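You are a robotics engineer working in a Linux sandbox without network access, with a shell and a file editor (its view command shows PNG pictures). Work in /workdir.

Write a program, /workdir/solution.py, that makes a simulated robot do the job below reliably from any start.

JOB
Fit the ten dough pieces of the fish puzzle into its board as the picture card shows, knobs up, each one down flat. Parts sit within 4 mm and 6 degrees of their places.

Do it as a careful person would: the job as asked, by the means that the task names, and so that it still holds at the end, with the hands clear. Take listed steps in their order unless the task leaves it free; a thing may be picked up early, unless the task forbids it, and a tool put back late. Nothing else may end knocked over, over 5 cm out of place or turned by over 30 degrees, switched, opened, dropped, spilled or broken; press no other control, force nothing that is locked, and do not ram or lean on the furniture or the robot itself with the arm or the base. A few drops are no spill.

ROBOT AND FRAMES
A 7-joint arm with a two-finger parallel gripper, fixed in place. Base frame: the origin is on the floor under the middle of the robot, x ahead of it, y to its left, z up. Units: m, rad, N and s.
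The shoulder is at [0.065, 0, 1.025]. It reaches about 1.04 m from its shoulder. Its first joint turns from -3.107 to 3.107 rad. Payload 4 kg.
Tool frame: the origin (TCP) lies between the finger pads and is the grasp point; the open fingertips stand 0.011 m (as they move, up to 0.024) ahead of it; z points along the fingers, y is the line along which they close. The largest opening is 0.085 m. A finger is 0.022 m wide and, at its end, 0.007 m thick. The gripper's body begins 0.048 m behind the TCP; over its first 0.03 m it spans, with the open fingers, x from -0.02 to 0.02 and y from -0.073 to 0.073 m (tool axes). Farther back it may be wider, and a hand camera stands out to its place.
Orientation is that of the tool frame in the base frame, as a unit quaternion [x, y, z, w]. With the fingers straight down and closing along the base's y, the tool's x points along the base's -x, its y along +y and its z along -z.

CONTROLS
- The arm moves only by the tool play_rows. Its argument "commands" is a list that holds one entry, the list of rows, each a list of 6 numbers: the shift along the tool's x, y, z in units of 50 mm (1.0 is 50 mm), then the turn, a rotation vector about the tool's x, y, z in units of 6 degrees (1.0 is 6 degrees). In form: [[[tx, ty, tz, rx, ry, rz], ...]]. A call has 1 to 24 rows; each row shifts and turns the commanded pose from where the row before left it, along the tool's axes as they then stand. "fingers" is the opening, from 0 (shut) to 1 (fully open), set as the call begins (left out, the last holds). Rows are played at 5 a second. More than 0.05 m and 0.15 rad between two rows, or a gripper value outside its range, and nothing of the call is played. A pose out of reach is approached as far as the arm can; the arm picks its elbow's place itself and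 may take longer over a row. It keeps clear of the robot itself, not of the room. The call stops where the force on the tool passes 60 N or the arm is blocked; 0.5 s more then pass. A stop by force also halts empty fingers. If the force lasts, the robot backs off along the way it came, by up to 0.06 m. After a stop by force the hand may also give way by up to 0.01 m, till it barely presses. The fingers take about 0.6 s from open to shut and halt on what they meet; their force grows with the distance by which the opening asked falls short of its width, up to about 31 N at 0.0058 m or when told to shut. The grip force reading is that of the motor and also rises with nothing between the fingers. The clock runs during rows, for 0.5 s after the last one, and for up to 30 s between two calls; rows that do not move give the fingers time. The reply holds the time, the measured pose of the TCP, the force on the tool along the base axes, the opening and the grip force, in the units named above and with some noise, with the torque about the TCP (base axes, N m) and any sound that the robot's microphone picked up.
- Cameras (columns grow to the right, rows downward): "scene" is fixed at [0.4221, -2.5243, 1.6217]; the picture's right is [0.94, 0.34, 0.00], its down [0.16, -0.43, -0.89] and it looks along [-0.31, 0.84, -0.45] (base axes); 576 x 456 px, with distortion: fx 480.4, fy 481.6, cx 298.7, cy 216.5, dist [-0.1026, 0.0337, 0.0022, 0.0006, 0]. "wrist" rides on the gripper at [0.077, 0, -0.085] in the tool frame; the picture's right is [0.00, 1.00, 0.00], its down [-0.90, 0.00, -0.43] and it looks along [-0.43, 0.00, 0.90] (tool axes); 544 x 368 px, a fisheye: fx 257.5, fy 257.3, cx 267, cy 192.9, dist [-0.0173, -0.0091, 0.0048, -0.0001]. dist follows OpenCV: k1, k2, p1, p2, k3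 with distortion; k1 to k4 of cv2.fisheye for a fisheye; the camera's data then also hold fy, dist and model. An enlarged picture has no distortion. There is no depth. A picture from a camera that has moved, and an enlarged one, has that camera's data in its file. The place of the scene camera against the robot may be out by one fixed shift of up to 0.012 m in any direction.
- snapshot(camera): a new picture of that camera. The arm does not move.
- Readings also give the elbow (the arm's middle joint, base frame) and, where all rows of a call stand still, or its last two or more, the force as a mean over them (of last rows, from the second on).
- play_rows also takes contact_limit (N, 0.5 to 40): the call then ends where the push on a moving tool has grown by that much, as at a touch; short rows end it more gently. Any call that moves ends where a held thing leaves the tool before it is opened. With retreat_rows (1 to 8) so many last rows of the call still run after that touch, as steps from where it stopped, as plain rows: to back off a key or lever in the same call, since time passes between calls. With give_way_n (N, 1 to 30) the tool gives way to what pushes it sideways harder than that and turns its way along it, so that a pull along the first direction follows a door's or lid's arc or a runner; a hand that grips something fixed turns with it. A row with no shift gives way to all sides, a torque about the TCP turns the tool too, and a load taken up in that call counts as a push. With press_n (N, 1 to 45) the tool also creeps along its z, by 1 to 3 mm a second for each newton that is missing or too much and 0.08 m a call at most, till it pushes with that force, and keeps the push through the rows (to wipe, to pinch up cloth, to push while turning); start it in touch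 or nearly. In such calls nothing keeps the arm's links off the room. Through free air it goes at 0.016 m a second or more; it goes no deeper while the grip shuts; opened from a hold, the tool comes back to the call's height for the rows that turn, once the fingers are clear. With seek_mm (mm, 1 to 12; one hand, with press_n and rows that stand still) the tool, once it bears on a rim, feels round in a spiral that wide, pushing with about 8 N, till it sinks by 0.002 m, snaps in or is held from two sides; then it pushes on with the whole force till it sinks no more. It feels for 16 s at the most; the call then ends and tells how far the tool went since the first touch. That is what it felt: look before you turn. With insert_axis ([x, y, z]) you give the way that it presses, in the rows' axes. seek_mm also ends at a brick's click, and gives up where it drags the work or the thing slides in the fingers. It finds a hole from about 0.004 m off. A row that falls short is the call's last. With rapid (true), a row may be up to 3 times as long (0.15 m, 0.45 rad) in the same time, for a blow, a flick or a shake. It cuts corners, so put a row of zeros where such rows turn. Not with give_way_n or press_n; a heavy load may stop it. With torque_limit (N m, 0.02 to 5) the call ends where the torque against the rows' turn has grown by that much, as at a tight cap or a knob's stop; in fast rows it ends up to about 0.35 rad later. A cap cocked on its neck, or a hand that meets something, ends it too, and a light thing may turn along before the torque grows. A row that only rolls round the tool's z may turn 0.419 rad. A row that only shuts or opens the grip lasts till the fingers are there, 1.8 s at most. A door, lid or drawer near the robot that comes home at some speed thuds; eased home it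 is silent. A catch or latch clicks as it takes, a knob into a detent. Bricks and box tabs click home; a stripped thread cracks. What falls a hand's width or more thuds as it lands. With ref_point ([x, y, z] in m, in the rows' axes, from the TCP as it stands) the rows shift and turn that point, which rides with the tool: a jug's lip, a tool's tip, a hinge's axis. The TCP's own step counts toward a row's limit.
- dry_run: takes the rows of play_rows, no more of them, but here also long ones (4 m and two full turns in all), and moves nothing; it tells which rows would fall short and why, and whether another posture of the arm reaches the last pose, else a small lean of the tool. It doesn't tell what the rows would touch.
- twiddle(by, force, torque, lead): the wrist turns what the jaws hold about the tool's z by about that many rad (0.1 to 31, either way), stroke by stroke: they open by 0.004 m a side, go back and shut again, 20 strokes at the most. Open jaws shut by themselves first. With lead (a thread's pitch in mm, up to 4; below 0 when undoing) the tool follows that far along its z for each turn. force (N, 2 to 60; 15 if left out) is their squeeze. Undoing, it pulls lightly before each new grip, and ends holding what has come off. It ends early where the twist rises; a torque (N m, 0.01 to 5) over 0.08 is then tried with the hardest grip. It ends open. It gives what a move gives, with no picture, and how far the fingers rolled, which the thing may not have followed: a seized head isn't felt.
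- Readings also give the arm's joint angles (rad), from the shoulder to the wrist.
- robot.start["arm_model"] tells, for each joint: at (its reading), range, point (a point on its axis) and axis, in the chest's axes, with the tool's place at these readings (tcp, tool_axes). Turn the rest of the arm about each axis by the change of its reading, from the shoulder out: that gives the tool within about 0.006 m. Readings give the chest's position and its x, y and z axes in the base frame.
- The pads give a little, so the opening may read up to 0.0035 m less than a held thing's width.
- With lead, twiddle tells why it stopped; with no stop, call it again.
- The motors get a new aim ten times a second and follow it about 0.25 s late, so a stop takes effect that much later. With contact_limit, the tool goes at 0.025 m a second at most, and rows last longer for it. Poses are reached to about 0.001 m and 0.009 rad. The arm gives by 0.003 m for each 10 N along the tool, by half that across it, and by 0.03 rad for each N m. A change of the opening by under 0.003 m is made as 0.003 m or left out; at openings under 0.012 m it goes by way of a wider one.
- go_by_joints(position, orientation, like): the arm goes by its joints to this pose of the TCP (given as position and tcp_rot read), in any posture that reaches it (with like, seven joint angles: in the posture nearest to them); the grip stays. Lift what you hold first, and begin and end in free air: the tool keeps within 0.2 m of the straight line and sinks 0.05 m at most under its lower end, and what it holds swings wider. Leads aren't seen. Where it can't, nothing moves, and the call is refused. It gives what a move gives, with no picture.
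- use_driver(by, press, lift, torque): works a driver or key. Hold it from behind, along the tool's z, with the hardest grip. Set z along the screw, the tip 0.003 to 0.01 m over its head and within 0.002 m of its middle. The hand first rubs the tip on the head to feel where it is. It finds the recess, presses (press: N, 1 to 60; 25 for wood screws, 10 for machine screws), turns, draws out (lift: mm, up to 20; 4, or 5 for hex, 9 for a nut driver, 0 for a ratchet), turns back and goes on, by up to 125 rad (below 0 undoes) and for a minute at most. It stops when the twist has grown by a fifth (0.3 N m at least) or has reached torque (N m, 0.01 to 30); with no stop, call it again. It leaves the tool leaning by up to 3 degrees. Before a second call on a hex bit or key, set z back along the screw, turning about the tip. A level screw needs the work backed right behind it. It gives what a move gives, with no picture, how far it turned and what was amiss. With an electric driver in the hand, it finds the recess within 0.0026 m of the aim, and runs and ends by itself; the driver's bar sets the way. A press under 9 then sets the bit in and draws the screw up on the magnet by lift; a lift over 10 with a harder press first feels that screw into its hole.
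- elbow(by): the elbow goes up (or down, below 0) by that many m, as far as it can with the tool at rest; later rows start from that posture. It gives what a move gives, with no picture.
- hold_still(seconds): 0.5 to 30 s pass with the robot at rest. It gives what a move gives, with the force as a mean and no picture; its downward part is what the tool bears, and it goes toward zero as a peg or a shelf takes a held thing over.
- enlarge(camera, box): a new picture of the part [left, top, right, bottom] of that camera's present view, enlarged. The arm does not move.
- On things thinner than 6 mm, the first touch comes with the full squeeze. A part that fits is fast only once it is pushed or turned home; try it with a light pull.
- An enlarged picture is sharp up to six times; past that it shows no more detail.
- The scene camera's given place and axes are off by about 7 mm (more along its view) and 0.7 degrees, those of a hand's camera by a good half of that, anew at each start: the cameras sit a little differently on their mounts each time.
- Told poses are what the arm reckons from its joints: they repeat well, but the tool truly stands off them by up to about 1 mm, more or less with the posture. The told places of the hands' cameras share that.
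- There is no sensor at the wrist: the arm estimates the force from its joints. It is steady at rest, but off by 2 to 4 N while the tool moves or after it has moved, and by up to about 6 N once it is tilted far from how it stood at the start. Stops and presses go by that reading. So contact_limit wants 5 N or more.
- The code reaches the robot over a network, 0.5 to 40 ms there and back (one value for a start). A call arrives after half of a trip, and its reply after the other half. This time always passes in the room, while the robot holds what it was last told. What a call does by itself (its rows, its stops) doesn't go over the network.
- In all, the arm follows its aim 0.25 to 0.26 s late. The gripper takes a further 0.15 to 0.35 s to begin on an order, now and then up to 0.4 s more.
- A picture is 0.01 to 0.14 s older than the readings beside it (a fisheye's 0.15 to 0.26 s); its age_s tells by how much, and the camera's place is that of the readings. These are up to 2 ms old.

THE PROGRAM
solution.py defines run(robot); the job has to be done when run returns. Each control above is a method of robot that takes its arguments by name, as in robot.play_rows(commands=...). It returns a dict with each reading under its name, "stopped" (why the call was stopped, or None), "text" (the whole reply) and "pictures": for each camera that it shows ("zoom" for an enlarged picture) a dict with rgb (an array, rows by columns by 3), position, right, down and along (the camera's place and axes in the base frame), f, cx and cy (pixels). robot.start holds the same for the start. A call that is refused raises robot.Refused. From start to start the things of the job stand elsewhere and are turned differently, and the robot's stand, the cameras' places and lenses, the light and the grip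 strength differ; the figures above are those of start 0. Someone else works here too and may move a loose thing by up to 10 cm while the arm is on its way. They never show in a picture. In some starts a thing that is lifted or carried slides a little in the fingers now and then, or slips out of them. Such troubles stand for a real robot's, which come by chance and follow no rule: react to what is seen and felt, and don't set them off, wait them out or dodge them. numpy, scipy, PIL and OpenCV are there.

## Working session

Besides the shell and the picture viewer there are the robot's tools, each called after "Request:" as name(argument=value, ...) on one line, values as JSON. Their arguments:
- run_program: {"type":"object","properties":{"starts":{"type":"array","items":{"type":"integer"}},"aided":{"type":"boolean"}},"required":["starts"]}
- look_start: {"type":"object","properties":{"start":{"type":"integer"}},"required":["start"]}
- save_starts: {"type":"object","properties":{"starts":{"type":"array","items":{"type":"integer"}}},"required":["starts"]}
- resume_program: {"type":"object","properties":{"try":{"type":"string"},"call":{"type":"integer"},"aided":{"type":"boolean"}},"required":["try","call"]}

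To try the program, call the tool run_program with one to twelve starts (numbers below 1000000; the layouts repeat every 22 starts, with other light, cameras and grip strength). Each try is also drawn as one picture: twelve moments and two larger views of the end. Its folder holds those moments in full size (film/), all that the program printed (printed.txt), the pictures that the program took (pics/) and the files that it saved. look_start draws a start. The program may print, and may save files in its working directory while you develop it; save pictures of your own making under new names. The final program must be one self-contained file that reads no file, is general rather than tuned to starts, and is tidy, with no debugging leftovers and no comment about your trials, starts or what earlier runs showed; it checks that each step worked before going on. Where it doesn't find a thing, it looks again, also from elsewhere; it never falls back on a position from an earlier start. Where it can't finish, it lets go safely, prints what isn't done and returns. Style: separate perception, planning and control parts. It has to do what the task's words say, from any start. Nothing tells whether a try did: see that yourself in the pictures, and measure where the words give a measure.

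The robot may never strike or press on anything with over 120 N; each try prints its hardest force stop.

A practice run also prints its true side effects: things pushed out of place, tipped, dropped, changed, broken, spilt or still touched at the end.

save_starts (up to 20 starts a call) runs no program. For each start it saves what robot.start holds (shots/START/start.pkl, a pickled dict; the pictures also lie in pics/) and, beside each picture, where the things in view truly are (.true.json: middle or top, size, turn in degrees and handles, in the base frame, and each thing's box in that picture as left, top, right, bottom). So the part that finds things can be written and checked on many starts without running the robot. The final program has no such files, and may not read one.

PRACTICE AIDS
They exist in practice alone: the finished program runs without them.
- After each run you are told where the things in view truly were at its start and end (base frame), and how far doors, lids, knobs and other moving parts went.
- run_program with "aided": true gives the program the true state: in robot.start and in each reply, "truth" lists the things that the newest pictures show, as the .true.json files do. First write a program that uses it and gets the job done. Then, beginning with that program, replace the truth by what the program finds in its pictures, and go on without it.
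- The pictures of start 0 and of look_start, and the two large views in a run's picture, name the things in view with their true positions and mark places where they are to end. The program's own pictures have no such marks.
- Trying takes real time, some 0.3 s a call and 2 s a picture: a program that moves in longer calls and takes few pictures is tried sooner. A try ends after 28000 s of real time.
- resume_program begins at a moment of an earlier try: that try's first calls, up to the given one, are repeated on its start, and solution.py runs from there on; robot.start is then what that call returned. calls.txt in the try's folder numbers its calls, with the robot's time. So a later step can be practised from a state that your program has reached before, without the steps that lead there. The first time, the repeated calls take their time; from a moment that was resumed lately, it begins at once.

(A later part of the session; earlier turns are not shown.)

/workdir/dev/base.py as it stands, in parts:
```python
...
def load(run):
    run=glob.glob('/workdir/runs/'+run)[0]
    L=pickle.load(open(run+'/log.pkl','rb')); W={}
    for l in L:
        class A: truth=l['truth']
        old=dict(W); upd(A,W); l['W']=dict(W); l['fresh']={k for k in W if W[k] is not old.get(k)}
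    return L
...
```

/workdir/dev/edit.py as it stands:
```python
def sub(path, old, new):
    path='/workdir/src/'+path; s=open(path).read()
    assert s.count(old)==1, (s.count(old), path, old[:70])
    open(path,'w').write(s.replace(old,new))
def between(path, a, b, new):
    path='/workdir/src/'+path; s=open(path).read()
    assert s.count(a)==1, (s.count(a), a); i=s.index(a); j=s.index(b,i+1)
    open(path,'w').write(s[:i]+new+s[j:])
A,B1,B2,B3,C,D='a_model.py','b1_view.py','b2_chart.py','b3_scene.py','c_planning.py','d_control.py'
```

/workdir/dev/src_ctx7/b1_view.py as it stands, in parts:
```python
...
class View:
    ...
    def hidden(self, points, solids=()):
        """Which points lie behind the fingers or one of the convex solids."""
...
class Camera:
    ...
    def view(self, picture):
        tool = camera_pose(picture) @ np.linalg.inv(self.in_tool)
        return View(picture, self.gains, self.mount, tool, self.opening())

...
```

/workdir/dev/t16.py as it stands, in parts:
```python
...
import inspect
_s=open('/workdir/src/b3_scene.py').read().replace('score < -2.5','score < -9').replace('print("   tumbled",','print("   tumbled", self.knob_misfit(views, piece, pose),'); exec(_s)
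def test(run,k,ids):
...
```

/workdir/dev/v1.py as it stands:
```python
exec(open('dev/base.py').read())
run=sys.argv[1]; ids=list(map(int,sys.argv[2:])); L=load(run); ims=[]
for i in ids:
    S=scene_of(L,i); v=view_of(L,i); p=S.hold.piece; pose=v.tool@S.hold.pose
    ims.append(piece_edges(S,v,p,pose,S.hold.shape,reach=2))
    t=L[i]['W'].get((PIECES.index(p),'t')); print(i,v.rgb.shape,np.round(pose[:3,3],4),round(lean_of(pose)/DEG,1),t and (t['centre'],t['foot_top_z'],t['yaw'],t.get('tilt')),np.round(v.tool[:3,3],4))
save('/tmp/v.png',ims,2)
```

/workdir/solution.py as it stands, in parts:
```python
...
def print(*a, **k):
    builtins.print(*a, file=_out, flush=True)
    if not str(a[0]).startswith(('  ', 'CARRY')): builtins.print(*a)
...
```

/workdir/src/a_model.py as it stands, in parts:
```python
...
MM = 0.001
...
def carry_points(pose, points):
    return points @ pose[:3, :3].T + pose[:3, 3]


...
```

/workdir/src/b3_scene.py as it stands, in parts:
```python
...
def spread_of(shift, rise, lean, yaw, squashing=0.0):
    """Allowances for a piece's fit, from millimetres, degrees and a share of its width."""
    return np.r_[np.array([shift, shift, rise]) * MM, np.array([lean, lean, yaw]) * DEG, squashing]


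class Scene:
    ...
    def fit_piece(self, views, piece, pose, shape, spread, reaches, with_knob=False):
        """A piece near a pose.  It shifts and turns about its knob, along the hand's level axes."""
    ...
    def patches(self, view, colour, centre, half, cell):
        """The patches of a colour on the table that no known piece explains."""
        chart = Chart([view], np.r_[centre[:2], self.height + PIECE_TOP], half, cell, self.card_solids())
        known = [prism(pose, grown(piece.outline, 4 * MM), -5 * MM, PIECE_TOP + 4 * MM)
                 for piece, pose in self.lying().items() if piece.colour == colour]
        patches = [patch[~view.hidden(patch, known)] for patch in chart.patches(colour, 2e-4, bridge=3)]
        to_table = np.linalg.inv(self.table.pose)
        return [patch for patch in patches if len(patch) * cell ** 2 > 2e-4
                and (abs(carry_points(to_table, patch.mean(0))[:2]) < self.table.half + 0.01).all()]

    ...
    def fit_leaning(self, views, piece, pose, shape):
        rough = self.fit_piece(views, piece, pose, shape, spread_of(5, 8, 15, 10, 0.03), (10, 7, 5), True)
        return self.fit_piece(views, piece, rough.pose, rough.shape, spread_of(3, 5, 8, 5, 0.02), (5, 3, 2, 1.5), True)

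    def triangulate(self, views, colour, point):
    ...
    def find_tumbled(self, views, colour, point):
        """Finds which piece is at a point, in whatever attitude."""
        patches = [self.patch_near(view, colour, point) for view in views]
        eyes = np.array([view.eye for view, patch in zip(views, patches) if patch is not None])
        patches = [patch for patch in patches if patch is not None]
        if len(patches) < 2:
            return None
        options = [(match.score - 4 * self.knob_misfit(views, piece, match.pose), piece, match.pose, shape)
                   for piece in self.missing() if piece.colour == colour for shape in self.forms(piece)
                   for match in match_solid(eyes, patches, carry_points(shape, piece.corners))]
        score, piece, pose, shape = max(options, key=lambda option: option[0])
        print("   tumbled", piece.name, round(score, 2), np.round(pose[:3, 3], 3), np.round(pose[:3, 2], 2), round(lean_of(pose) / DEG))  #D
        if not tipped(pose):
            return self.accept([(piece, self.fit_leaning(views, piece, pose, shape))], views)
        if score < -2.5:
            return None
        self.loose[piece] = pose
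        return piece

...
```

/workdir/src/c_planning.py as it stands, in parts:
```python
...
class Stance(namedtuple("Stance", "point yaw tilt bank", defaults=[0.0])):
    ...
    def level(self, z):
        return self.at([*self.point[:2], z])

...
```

```bash
cd /workdir; python - <<'E'
exec(open('dev/edit.py').read())
sub(B3,'''        patches = [patch[~view.hidden(patch, known)] for patch in chart.patches(colour, 2e-4, bridge=3)]
''','''        painted_line = max(round(7 * MM / cell), 3)
        patches = [patch[~view.hidden(patch, known)] for patch in chart.patches(colour, 2e-4, bridge=painted_line)]
''')
sub(B3,'''        if score < -2.5:
''','''        if score < -3.5 or carry_points(pose, piece.corners)[:, 2].min() < self.height - 8 * MM:
''')
E
sed -i 's/score < -2.5/score < -3.5/' dev/t16.py; python dev/t16.py; grep -n "slid in" -B12 runs/050_start14/out.txt | grep -E "align|pinch|steady|loose|slid|held" | head -24 | cut -c1-150
```

```text
[0.251, 0.572, 0.754] [0.721, 0.787] 60.0 90
   tumbled 0.037037037037037035 orange upper middle -0.54 [0.24 0.58 0.75] [ 0.87 -0.49 -0.04] 92
time 2.511976480484009
[0.013, 0.504, 0.756] [0.721, 0.791] -84.0 90
   tumbled 0.037037037037037035 orange upper middle -0.68 [-0.    0.5   0.75] [ 0.99  0.11 -0.  ] 90
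time 2.3569610118865967
409-   align [-0.05  0.01  0.2   0.11 -0.21 -0.18] seat [0.53 0.04 0.03] slide 0.5 3.6
411-   held [ 0.07  0.08  0.    0.   -0.    0.13  0.65] 0.08 7+0
412-   slid [ 1.17 -0.24  0.29 -2.93 -9.72 -6.64 -1.11] 0.90 73+0
414-  pic 112 align call 571 t 799.0
415-   held [-0.07  0.05 -0.    0.    0.   -0.11 -0.17] 0.90 73+0
419-   align [-5.5   2.03  8.37  3.9   9.51 -6.84] seat [0.53 0.04 0.03] slide 1.0 4.5
420:The orange upper middle: it has slid in the fingers.
468-   align [ 0.03  0.46 -0.03  2.16 -0.32  0.02] seat [0.52 0.15 0.3 ] slide 3.7 4.0
470-   held [ 0.09 -0.01  0.   -0.   -0.    0.01  0.15] 0.07 5+0
471-   slid [ 1.82 -0.04 -1.27 -0.6  -1.84 -2.76  0.2 ] 0.65 37+0
473-  pic 123 align call 624 t 848.1
474-   held [-0.05  0.01  0.    0.    0.   -0.08 -0.11] 0.64 37+0
475-   slid [-1.48 -0.05  0.6  -0.42 -4.75 -0.83 -1.4 ] 0.75 47+0
479-   align [-3.87  1.89  6.88  5.01  5.64 -3.69] seat [0.53 0.16 0.29] slide 3.2 3.9
480:The orange upper middle: it has slid in the fingers.
508-   align [ 0.16  0.13 -0.13  0.07 -0.1  -0.03] seat [ 0.49  0.21 -0.17] slide 0.4 4.5
510-   held [-0.    0.01  0.    0.    0.   -0.16 -0.28] 0.41 18+0
511-   slid [ 1.87  0.05 -0.05 -0.71 16.41  1.74 -0.99] 0.81 67+0
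513-  pic 131 align call 668 t 898.7
514-   held [ 0.01  0.01 -0.   -0.   -0.    0.05  0.43] 0.89 64+0
517-   align [-4.68  3.44  8.49 10.9  12.35  1.74] seat [ 0.49  0.21 -0.17] slide 2.2 4.3
518:The orange upper middle: it has slid in the fingers.
```

```bash
cd /workdir; sed -n 385,412p runs/050_start14/out.txt | cut -c1-150; python dev/v1.py 050_start14 110 111 129 130
```

```text
CARRY orange upper middle 0.3 16 False t 771.3
   travel 2 [-1.1  0.4  0.2 -0.2 -0.1 -0.2] sag 0.001 [1.901, 0.747, 0.265, 1.653, 0.101, 0.62, -1.101]
  pic 107 pick call 552 t 778.7
   loose [ 0.28 -0.05 -0.   -0.    0.   -0.03  0.  ] 0.89 101+0 [1.   1.   1.05 1.  ]
   settle [-0.23 -0.32  0.  ]
   pinch 10.17 0.0128 6.1
   steady 0.0116 3.7
  pic 108 pick call 557 t 785.3
   pinched [-0.46  0.48 -0.02  0.    0.02 -0.11  1.5 ] 0.90 83+0
   travel 1 [-0.4  0.4  0.3 -0.   0.   0.1] sag 0.005 [1.201, 0.82, 0.387, 1.422, -0.056, 0.796, -1.009]
  pic 109 align call 562 t 793.3
   held [ 0.   -0.06 -0.   -0.    0.   -0.2  -0.25] 0.89 82+0
   board [ 0.2  -0.16  0.24  0.09 -0.05  0.06] 0.98 188
   neighbour purple upper tail [-0.09 -0.07 -0.    0.    0.    0.    0.  ] 0.88 67+0
   neighbour red belly fin [-0.   -0.   -0.   -0.    0.   -0.08  0.  ] 0.94 48+0
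   neighbour red upper front [-0.23 -0.47  0.   -0.    0.   -0.14 -0.  ] 0.83 34+0
   align [-0.87  0.6  33.51  0.11 -0.22 -0.17] seat [0.54 0.04 0.06] slide 0.5 4.3
   settle [0.03 0.1  0.  ]
  pic 110 align call 565 t 795.3
   held [-0.03  0.   -0.    0.    0.   -0.03  0.12] 0.90 83+0
   board [ 0.11  0.08 -0.19 -0.   -0.    0.01] 0.97 174
   neighbour purple upper tail [-0.07  0.01 -0.    0.    0.    0.07  0.  ] 1.00 65+0
   neighbour red belly fin [-0.01 -0.01 -0.   -0.    0.   -0.06  0.  ] 0.97 32+0
   neighbour red upper front [-0.02 -0.03 -0.   -0.    0.   -0.09  0.  ] 0.70 26+0
   align [-0.05  0.01  0.2   0.11 -0.21 -0.18] seat [0.53 0.04 0.03] slide 0.5 3.6
  pic 111 seat call 568 t 797.2
   held [ 0.07  0.08  0.    0.   -0.    0.13  0.65] 0.08 7+0
   slid [ 1.17 -0.24  0.29 -2.93 -9.72 -6.64 -1.11] 0.90 73+0
110 (544, 544, 3) [0.45 0.45 0.75] 0.3 ([0.452, 0.451, 0.77], [0.753, 0.788], -44.0, 0) [0.45 0.45 0.8 ]
111 (544, 544, 3) [0.45 0.45 0.74] 0.4 ([0.45, 0.452, 0.762], [0.737, 0.788], -51.0, 14) [0.45 0.45 0.79]
129 (544, 544, 3) [0.45 0.45 0.75] 0.2 ([0.451, 0.452, 0.77], [0.753, 0.787], -44.0, 0) [0.45 0.45 0.8 ]
130 (544, 544, 3) [0.45 0.45 0.74] 0.1 ([0.45, 0.453, 0.762], [0.738, 0.787], -43.0, 16) [0.45 0.45 0.79]
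```

View /tmp/v.png

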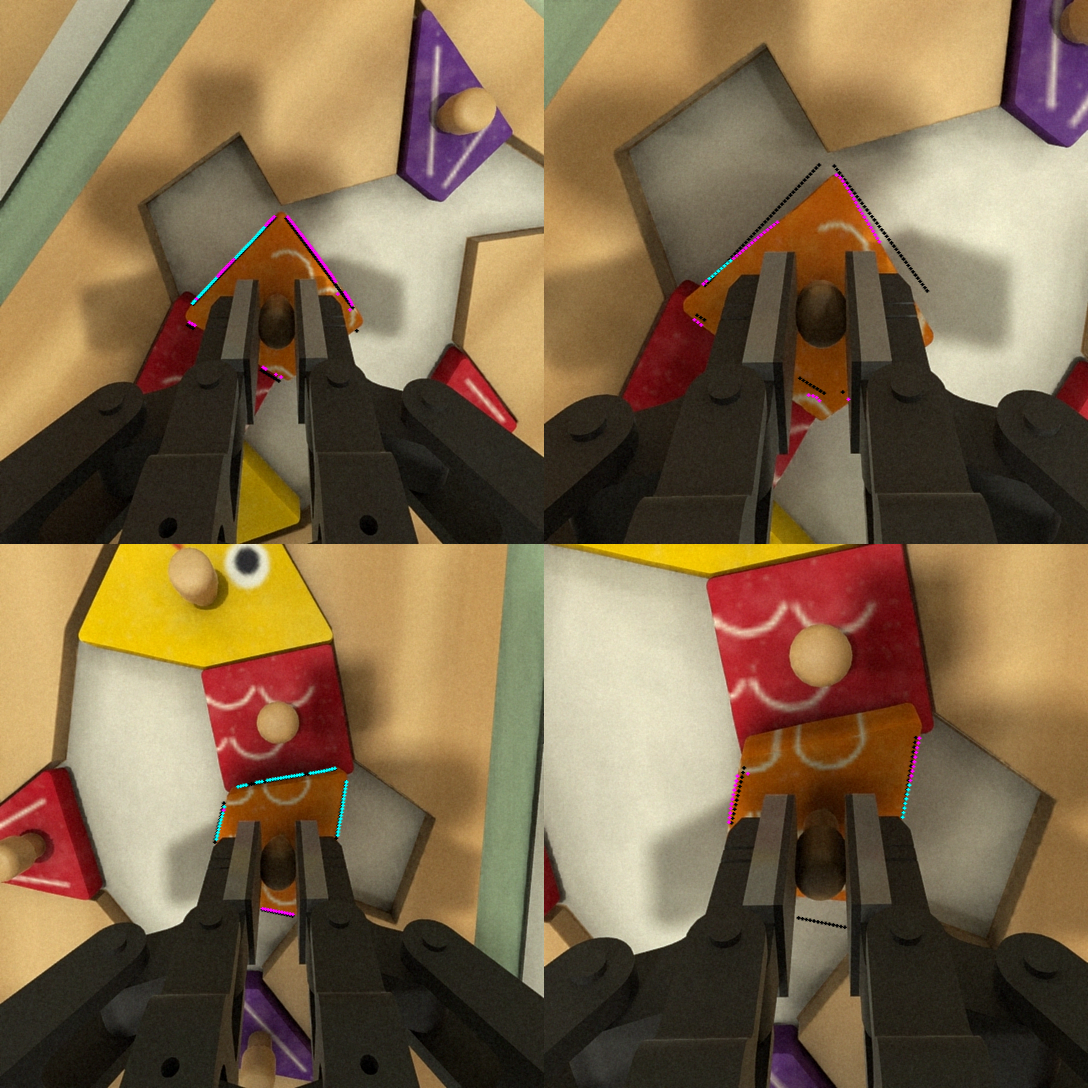

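```bash
cd /workdir; sed -n '/^def best_of/,/^def match_solid/p' src/b2_chart.py; cat dev/build.sh; dev/build.sh final; awk 'length>120{print FILENAME":"FNR": "length}' solution.py; python - <<'E'
import ast,collections,re
s=open('/workdir/solution.py').read(); t=ast.parse(s)
names=collections.Counter(re.findall(r'[A-Za-z_]\w*',s))
for n in ast.walk(t):
    if isinstance(n,(ast.FunctionDef,ast.ClassDef)) and names[n.name]<2: print('unused',n.name)
    if isinstance(n,ast.Assign):
        for x in ast.walk(ast.Tuple(n.targets)):
            k=getattr(x,'id',None) or getattr(x,'attr',None)
            if k and names[k]<2: print('unused var',k)
    if isinstance(n,ast.alias) and names[n.asname or n.name]<2: print('unused import',n.name)
    if isinstance(n,ast.FunctionDef):
        src=ast.get_source_segment(s,n); c=collections.Counter(re.findall(r'[A-Za-z_]\w*',src))
        for a in n.args.args:
            if c[a.arg]<2 and a.arg not in('self','_'): print('unused arg',n.name,a.arg)
        for m in ast.walk(n):
            if isinstance(m,ast.Name) and isinstance(m.ctx,ast.Store) and c[m.id]<2 and m.id!='_': print('unused local',n.name,m.id)
E
```

```text
def best_of(matches):
    return max(matches, key=lambda match: match.score, default=Match(-1.0, None))


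def strip(left, right, near, far):
    return np.array([(left, near), (right, near), (right, far), (left, far)])


BOARD_STENCIL = dict(
    wood=[(rectangle(BOARD_HALF), 1), (RECESS, -1)],
    table=[(grown(rectangle(BOARD_HALF), 0.02), 1), (grown(rectangle(BOARD_HALF), 0.004), 0)])
CARD_STENCIL = dict(
    white=[(strip(-0.168, 0.168, 0.001, 0.010), 1)],
    wood=[(strip(-0.145, 0.145, 0.022, 0.032), 1)],
    table=[(strip(-0.19, 0.19, -0.012, 0.012), 1), (strip(-0.174, 0.174, -0.003, 0.02), 0)])


def find_table(views, centre, shoulder):
    """The part of the table top that is in view, with its y axis pointing away from the robot."""
    patches = Chart(views, centre, 0.8, 5 * MM).patches("table", 0.02, bridge=-5)
    if not patches:
        return None
    middle, size, angle = cv2.minAreaRect(np.float32(np.concatenate(patches)[:, :2]))
    away = np.arctan2(*(middle - shoulder[:2])[::-1])
    quarters = round(wrap(away - np.pi / 2 - angle * DEG) / (np.pi / 2))
    half = np.roll(size, quarters) / 2
    return Table(flat(*middle, centre[2], angle * DEG + quarters * np.pi / 2), half)


def find_card(view, table):
    """The middle of the card's lower edge, where it stands on the table."""
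    chart = Chart([view], table.pose[:3, 3], 0.5, 4 * MM)
    match = best_of(chart.match(CARD_STENCIL, yaw_of(table.pose) + yaw) for yaw in np.arange(-30, 31, 2) * DEG)
    return match.pose if match.score > 0.5 else None


def card_solid(card):
    leaning = card @ frame(axes=turn([-CARD_LEAN, 0, 0]))
    return prism(leaning, rectangle((CARD_HALF_WIDTH, 4 * MM)), 0, CARD_HEIGHT / np.cos(CARD_LEAN))


def match_board(view, centre, half, yaws, solids):
    chart = Chart([view], centre + BOARD_TOP * UP, half, 5 * MM, solids)
    match = best_of(chart.match(BOARD_STENCIL, yaw) for yaw in yaws)
    return Match(match.score, nudged(match.pose, np.r_[-BOARD_TOP * UP, 0, 0, 0]))


def match_piece(view, outline, colour, around, solids):
    """The best fitting turns of a piece that lies level near a point, best first."""
    top = around + PIECE_TOP * UP
    chart = Chart([view], top, 0.07, 2 * MM, solids)
    parallax = (view.eye - top)[:2] / (view.eye - top)[2]
    matches = []
    for yaw in np.arange(0, 360, 5) * DEG:
        toward_eye = parallax @ turn(yaw * UP)[:2, :2]
        body = hull(outline, outline + PIECE_TOP * toward_eye)
        knob = rectangle((KNOB_RADIUS, KNOB_RADIUS))
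        knob = hull(knob, knob - (KNOB_MIDDLE - PIECE_TOP) * toward_eye)
        stencil = [(grown(body, 7 * MM), -1), (grown(body, -chart.cell / 2), 1), (knob, 0)]
        score, pose = chart.match({colour: stencil}, yaw)
        matches.append(Match(score, flat(*pose[:2, 3], around[2], yaw)))
    peaks = [match for before, match, after in zip(matches[-1:] + matches, matches, matches[1:] + matches)
             if before.score <= match.score >= after.score]
    return sorted(peaks, key=lambda match: -match.score)


def match_solid(eyes, patches, corners):
#!/bin/bash
cd /workdir
if [ "$1" = final ]; then
  cat src/a_model.py src/b1_view.py src/b2_chart.py src/b3_scene.py src/c_planning.py src/d_control.py | grep -v '#D$' > solution.py
else
  cat src/a_model.py src/b1_view.py src/b2_chart.py src/b3_scene.py src/c_planning.py src/d_control.py src/z_dev.py > solution.py
fi
python -m py_compile solution.py && wc -l solution.py
1914 solution.py
solution.py:999: 123
```

```bash
cd /workdir; sed -n 999p solution.py; python - <<'E'
import glob,pickle,numpy as np,collections
seen={}
for r in sorted(glob.glob('runs/04[0-9]_*')+glob.glob('runs/03[5-9]_*')):
    try: L=pickle.load(open(r+'/log.pkl','rb'))
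    except Exception as e: continue
    pos=collections.defaultdict(list)
    for l in L:
        T=l['truth'] or []
        if isinstance(T,dict): T=[t for v in T.values() for t in v]
        for t in T:
            if 'centre' in t and t['name']!='puzzle piece': pos[t['name']].append(t['centre'])
    seen[r[5:]]={k:round(float(np.ptp(np.array(v),axis=0).max()),3) for k,v in pos.items() if np.ptp(np.array(v),axis=0).max()>0.004}
print(len(seen),{k:v for k,v in seen.items() if v})
E
```

```text
            sighting = self.fit_piece([view], piece, level.pose, level.shape, spread_of(3, 4, 8, 2, 0.02), (4, 2, 1), True)
27 {}
```

```bash
cd /workdir; python - <<'E'
import glob,pickle,numpy as np,collections
L=pickle.load(open('runs/045_start17/log.pkl','rb'))
T=L[3]['truth']; print(type(T), len(T)); print(str(T)[:600])
names=collections.Counter()
seen={}
for r in sorted(glob.glob('runs/0[2-4][0-9]_*')):
    try: L=pickle.load(open(r+'/log.pkl','rb'))
    except Exception as e: continue
    pos=collections.defaultdict(list)
    def walk(x):
        if isinstance(x,dict):
            if 'centre' in x and 'name' in x: pos[x['name']].append(x['centre'])
            else: [walk(v) for v in x.values()]
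        elif isinstance(x,(list,tuple)): [walk(v) for v in x]
    for l in L:
        if isinstance(l,dict): walk(l.get('truth'))
    names.update(pos.keys())
    seen[r[5:]]={k:round(float(np.ptp(np.array(v),axis=0).max()),3) for k,v in pos.items() if k!='puzzle piece' and np.ptp(np.array(v),axis=0).max()>0.004}
print(len(seen),names.most_common(8),{k:v for k,v in seen.items() if v})
E
```

```text
<class 'list'> 12
[{'name': 'puzzle board', 'centre': [0.476, 0.441, 0.738], 'size': [0.3, 0.23, 0.017], 'yaw': -40.0, 'tilt': 0, 'foot_top_z': [0.73, 0.747]}, {'name': 'puzzle piece', 'centre': [0.754, 0.37, 0.747], 'size': [0.062, 0.093, 0.034], 'yaw': 18.0, 'tilt': 0, 'foot_top_z': [0.73, 0.764]}, {'name': 'puzzle piece', 'centre': [0.232, 0.418, 0.747], 'size': [0.056, 0.058, 0.034], 'yaw': -146.0, 'tilt': 0, 'foot_top_z': [0.73, 0.764]}, {'name': 'puzzle piece', 'centre': [0.537, 0.093, 0.747], 'size': [0.056, 0.064, 0.034], 'yaw': 141.0, 'tilt': 0, 'foot_top_z': [0.73, 0.764]}, {'name': 'puzzle piece', 'c
54 [('puzzle board', 53), ('puzzle piece', 53), ('picture card', 42), ('top drawer', 10), ('mini oven door', 9), ('second drawer', 3)] {}
```

```bash
cd /workdir; python - <<'E'
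exec(open('dev/edit.py').read())
sub(B3,'''            sighting = self.fit_piece([view], piece, level.pose, level.shape, spread_of(3, 4, 8, 2, 0.02), (4, 2, 1), True)
''','''            sighting = self.fit_piece([view], piece, level.pose, level.shape, spread_of(3, 4, 8, 2, 0.02), (4, 2, 1),
                                      with_knob=True)
''')
sub(B3,'''        rough = self.fit_piece(views, piece, pose, shape, spread_of(5, 8, 15, 10, 0.03), (10, 7, 5), True)
        return self.fit_piece(views, piece, rough.pose, rough.shape, spread_of(3, 5, 8, 5, 0.02), (5, 3, 2, 1.5), True)
''','''        """A piece near a pose, at any height and lean."""
        rough = self.fit_piece(views, piece, pose, shape, spread_of(5, 8, 15, 10, 0.03), (10, 7, 5), with_knob=True)
        return self.fit_piece(views, piece, rough.pose, rough.shape, spread_of(3, 5, 8, 5, 0.02), (5, 3, 2, 1.5),
                              with_knob=True)
''')
E
dev/build.sh; ls runs/050_start14; cat dev/fin.py; cat dev/brief.sh
```

```text
1977 solution.py
calls.txt
film
film.png
log.pkl
out.txt
pics
printed.txt
solution.py
exec(open('dev/base.py').read())
for d in sorted(glob.glob('runs/'+sys.argv[1])):
    L=load(d.split('/')[-1]); T=[l['truth'] for l in L if l['truth'] and sum(t['name']=='puzzle piece' for t in l['truth'])==10 and l['tag']=='check_board']
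    if not T: print(d,'no final view'); continue
    T=T[-1]; B=truth_pose([t for t in T if t['name']=='puzzle board'][0]); P=[t for t in T if t['name']=='puzzle piece']; o=[]
    for p,t,c in zip(PIECES,P,np.load('dev/centres.npy')):
        q=np.linalg.inv(B)@truth_pose(t)@flat(*-c,0,0); e=difference(q,p.place); o.append([np.hypot(*e[:2])*1e3,abs(e[5])/DEG,e[2]*1e3,t.get('tilt',0)])
    o=np.array(o); print(d[5:],'off',np.round(o[:,0],1),'deg',o[:,1].max().round(1),'z',o[:,2].min().round(1),o[:,2].max().round(1),'tilt',o[:,3].max(),o[:,3].argmax())
#!/bin/bash
# brief log of a run: carries, grips, setbacks
grep -v -E "^ +(pic|travel|board|neighbour|settle|cal |accept|held|loose|pinched|align|half down|floor)" runs/$1/out.txt | sed -e 's/the arm stopped: stopped in //; s/; the commanded pose is now the measured one//' | awk '{ if ($1=="pinch"||$1=="steady") printf " |%s", substr($0,3); else if ($1=="confirm") printf " |c %s %s", $(NF-1), $NF; else printf "\n%s", $0 }' | uniq -c | cut -c7-190 | head -${2:-60}
```

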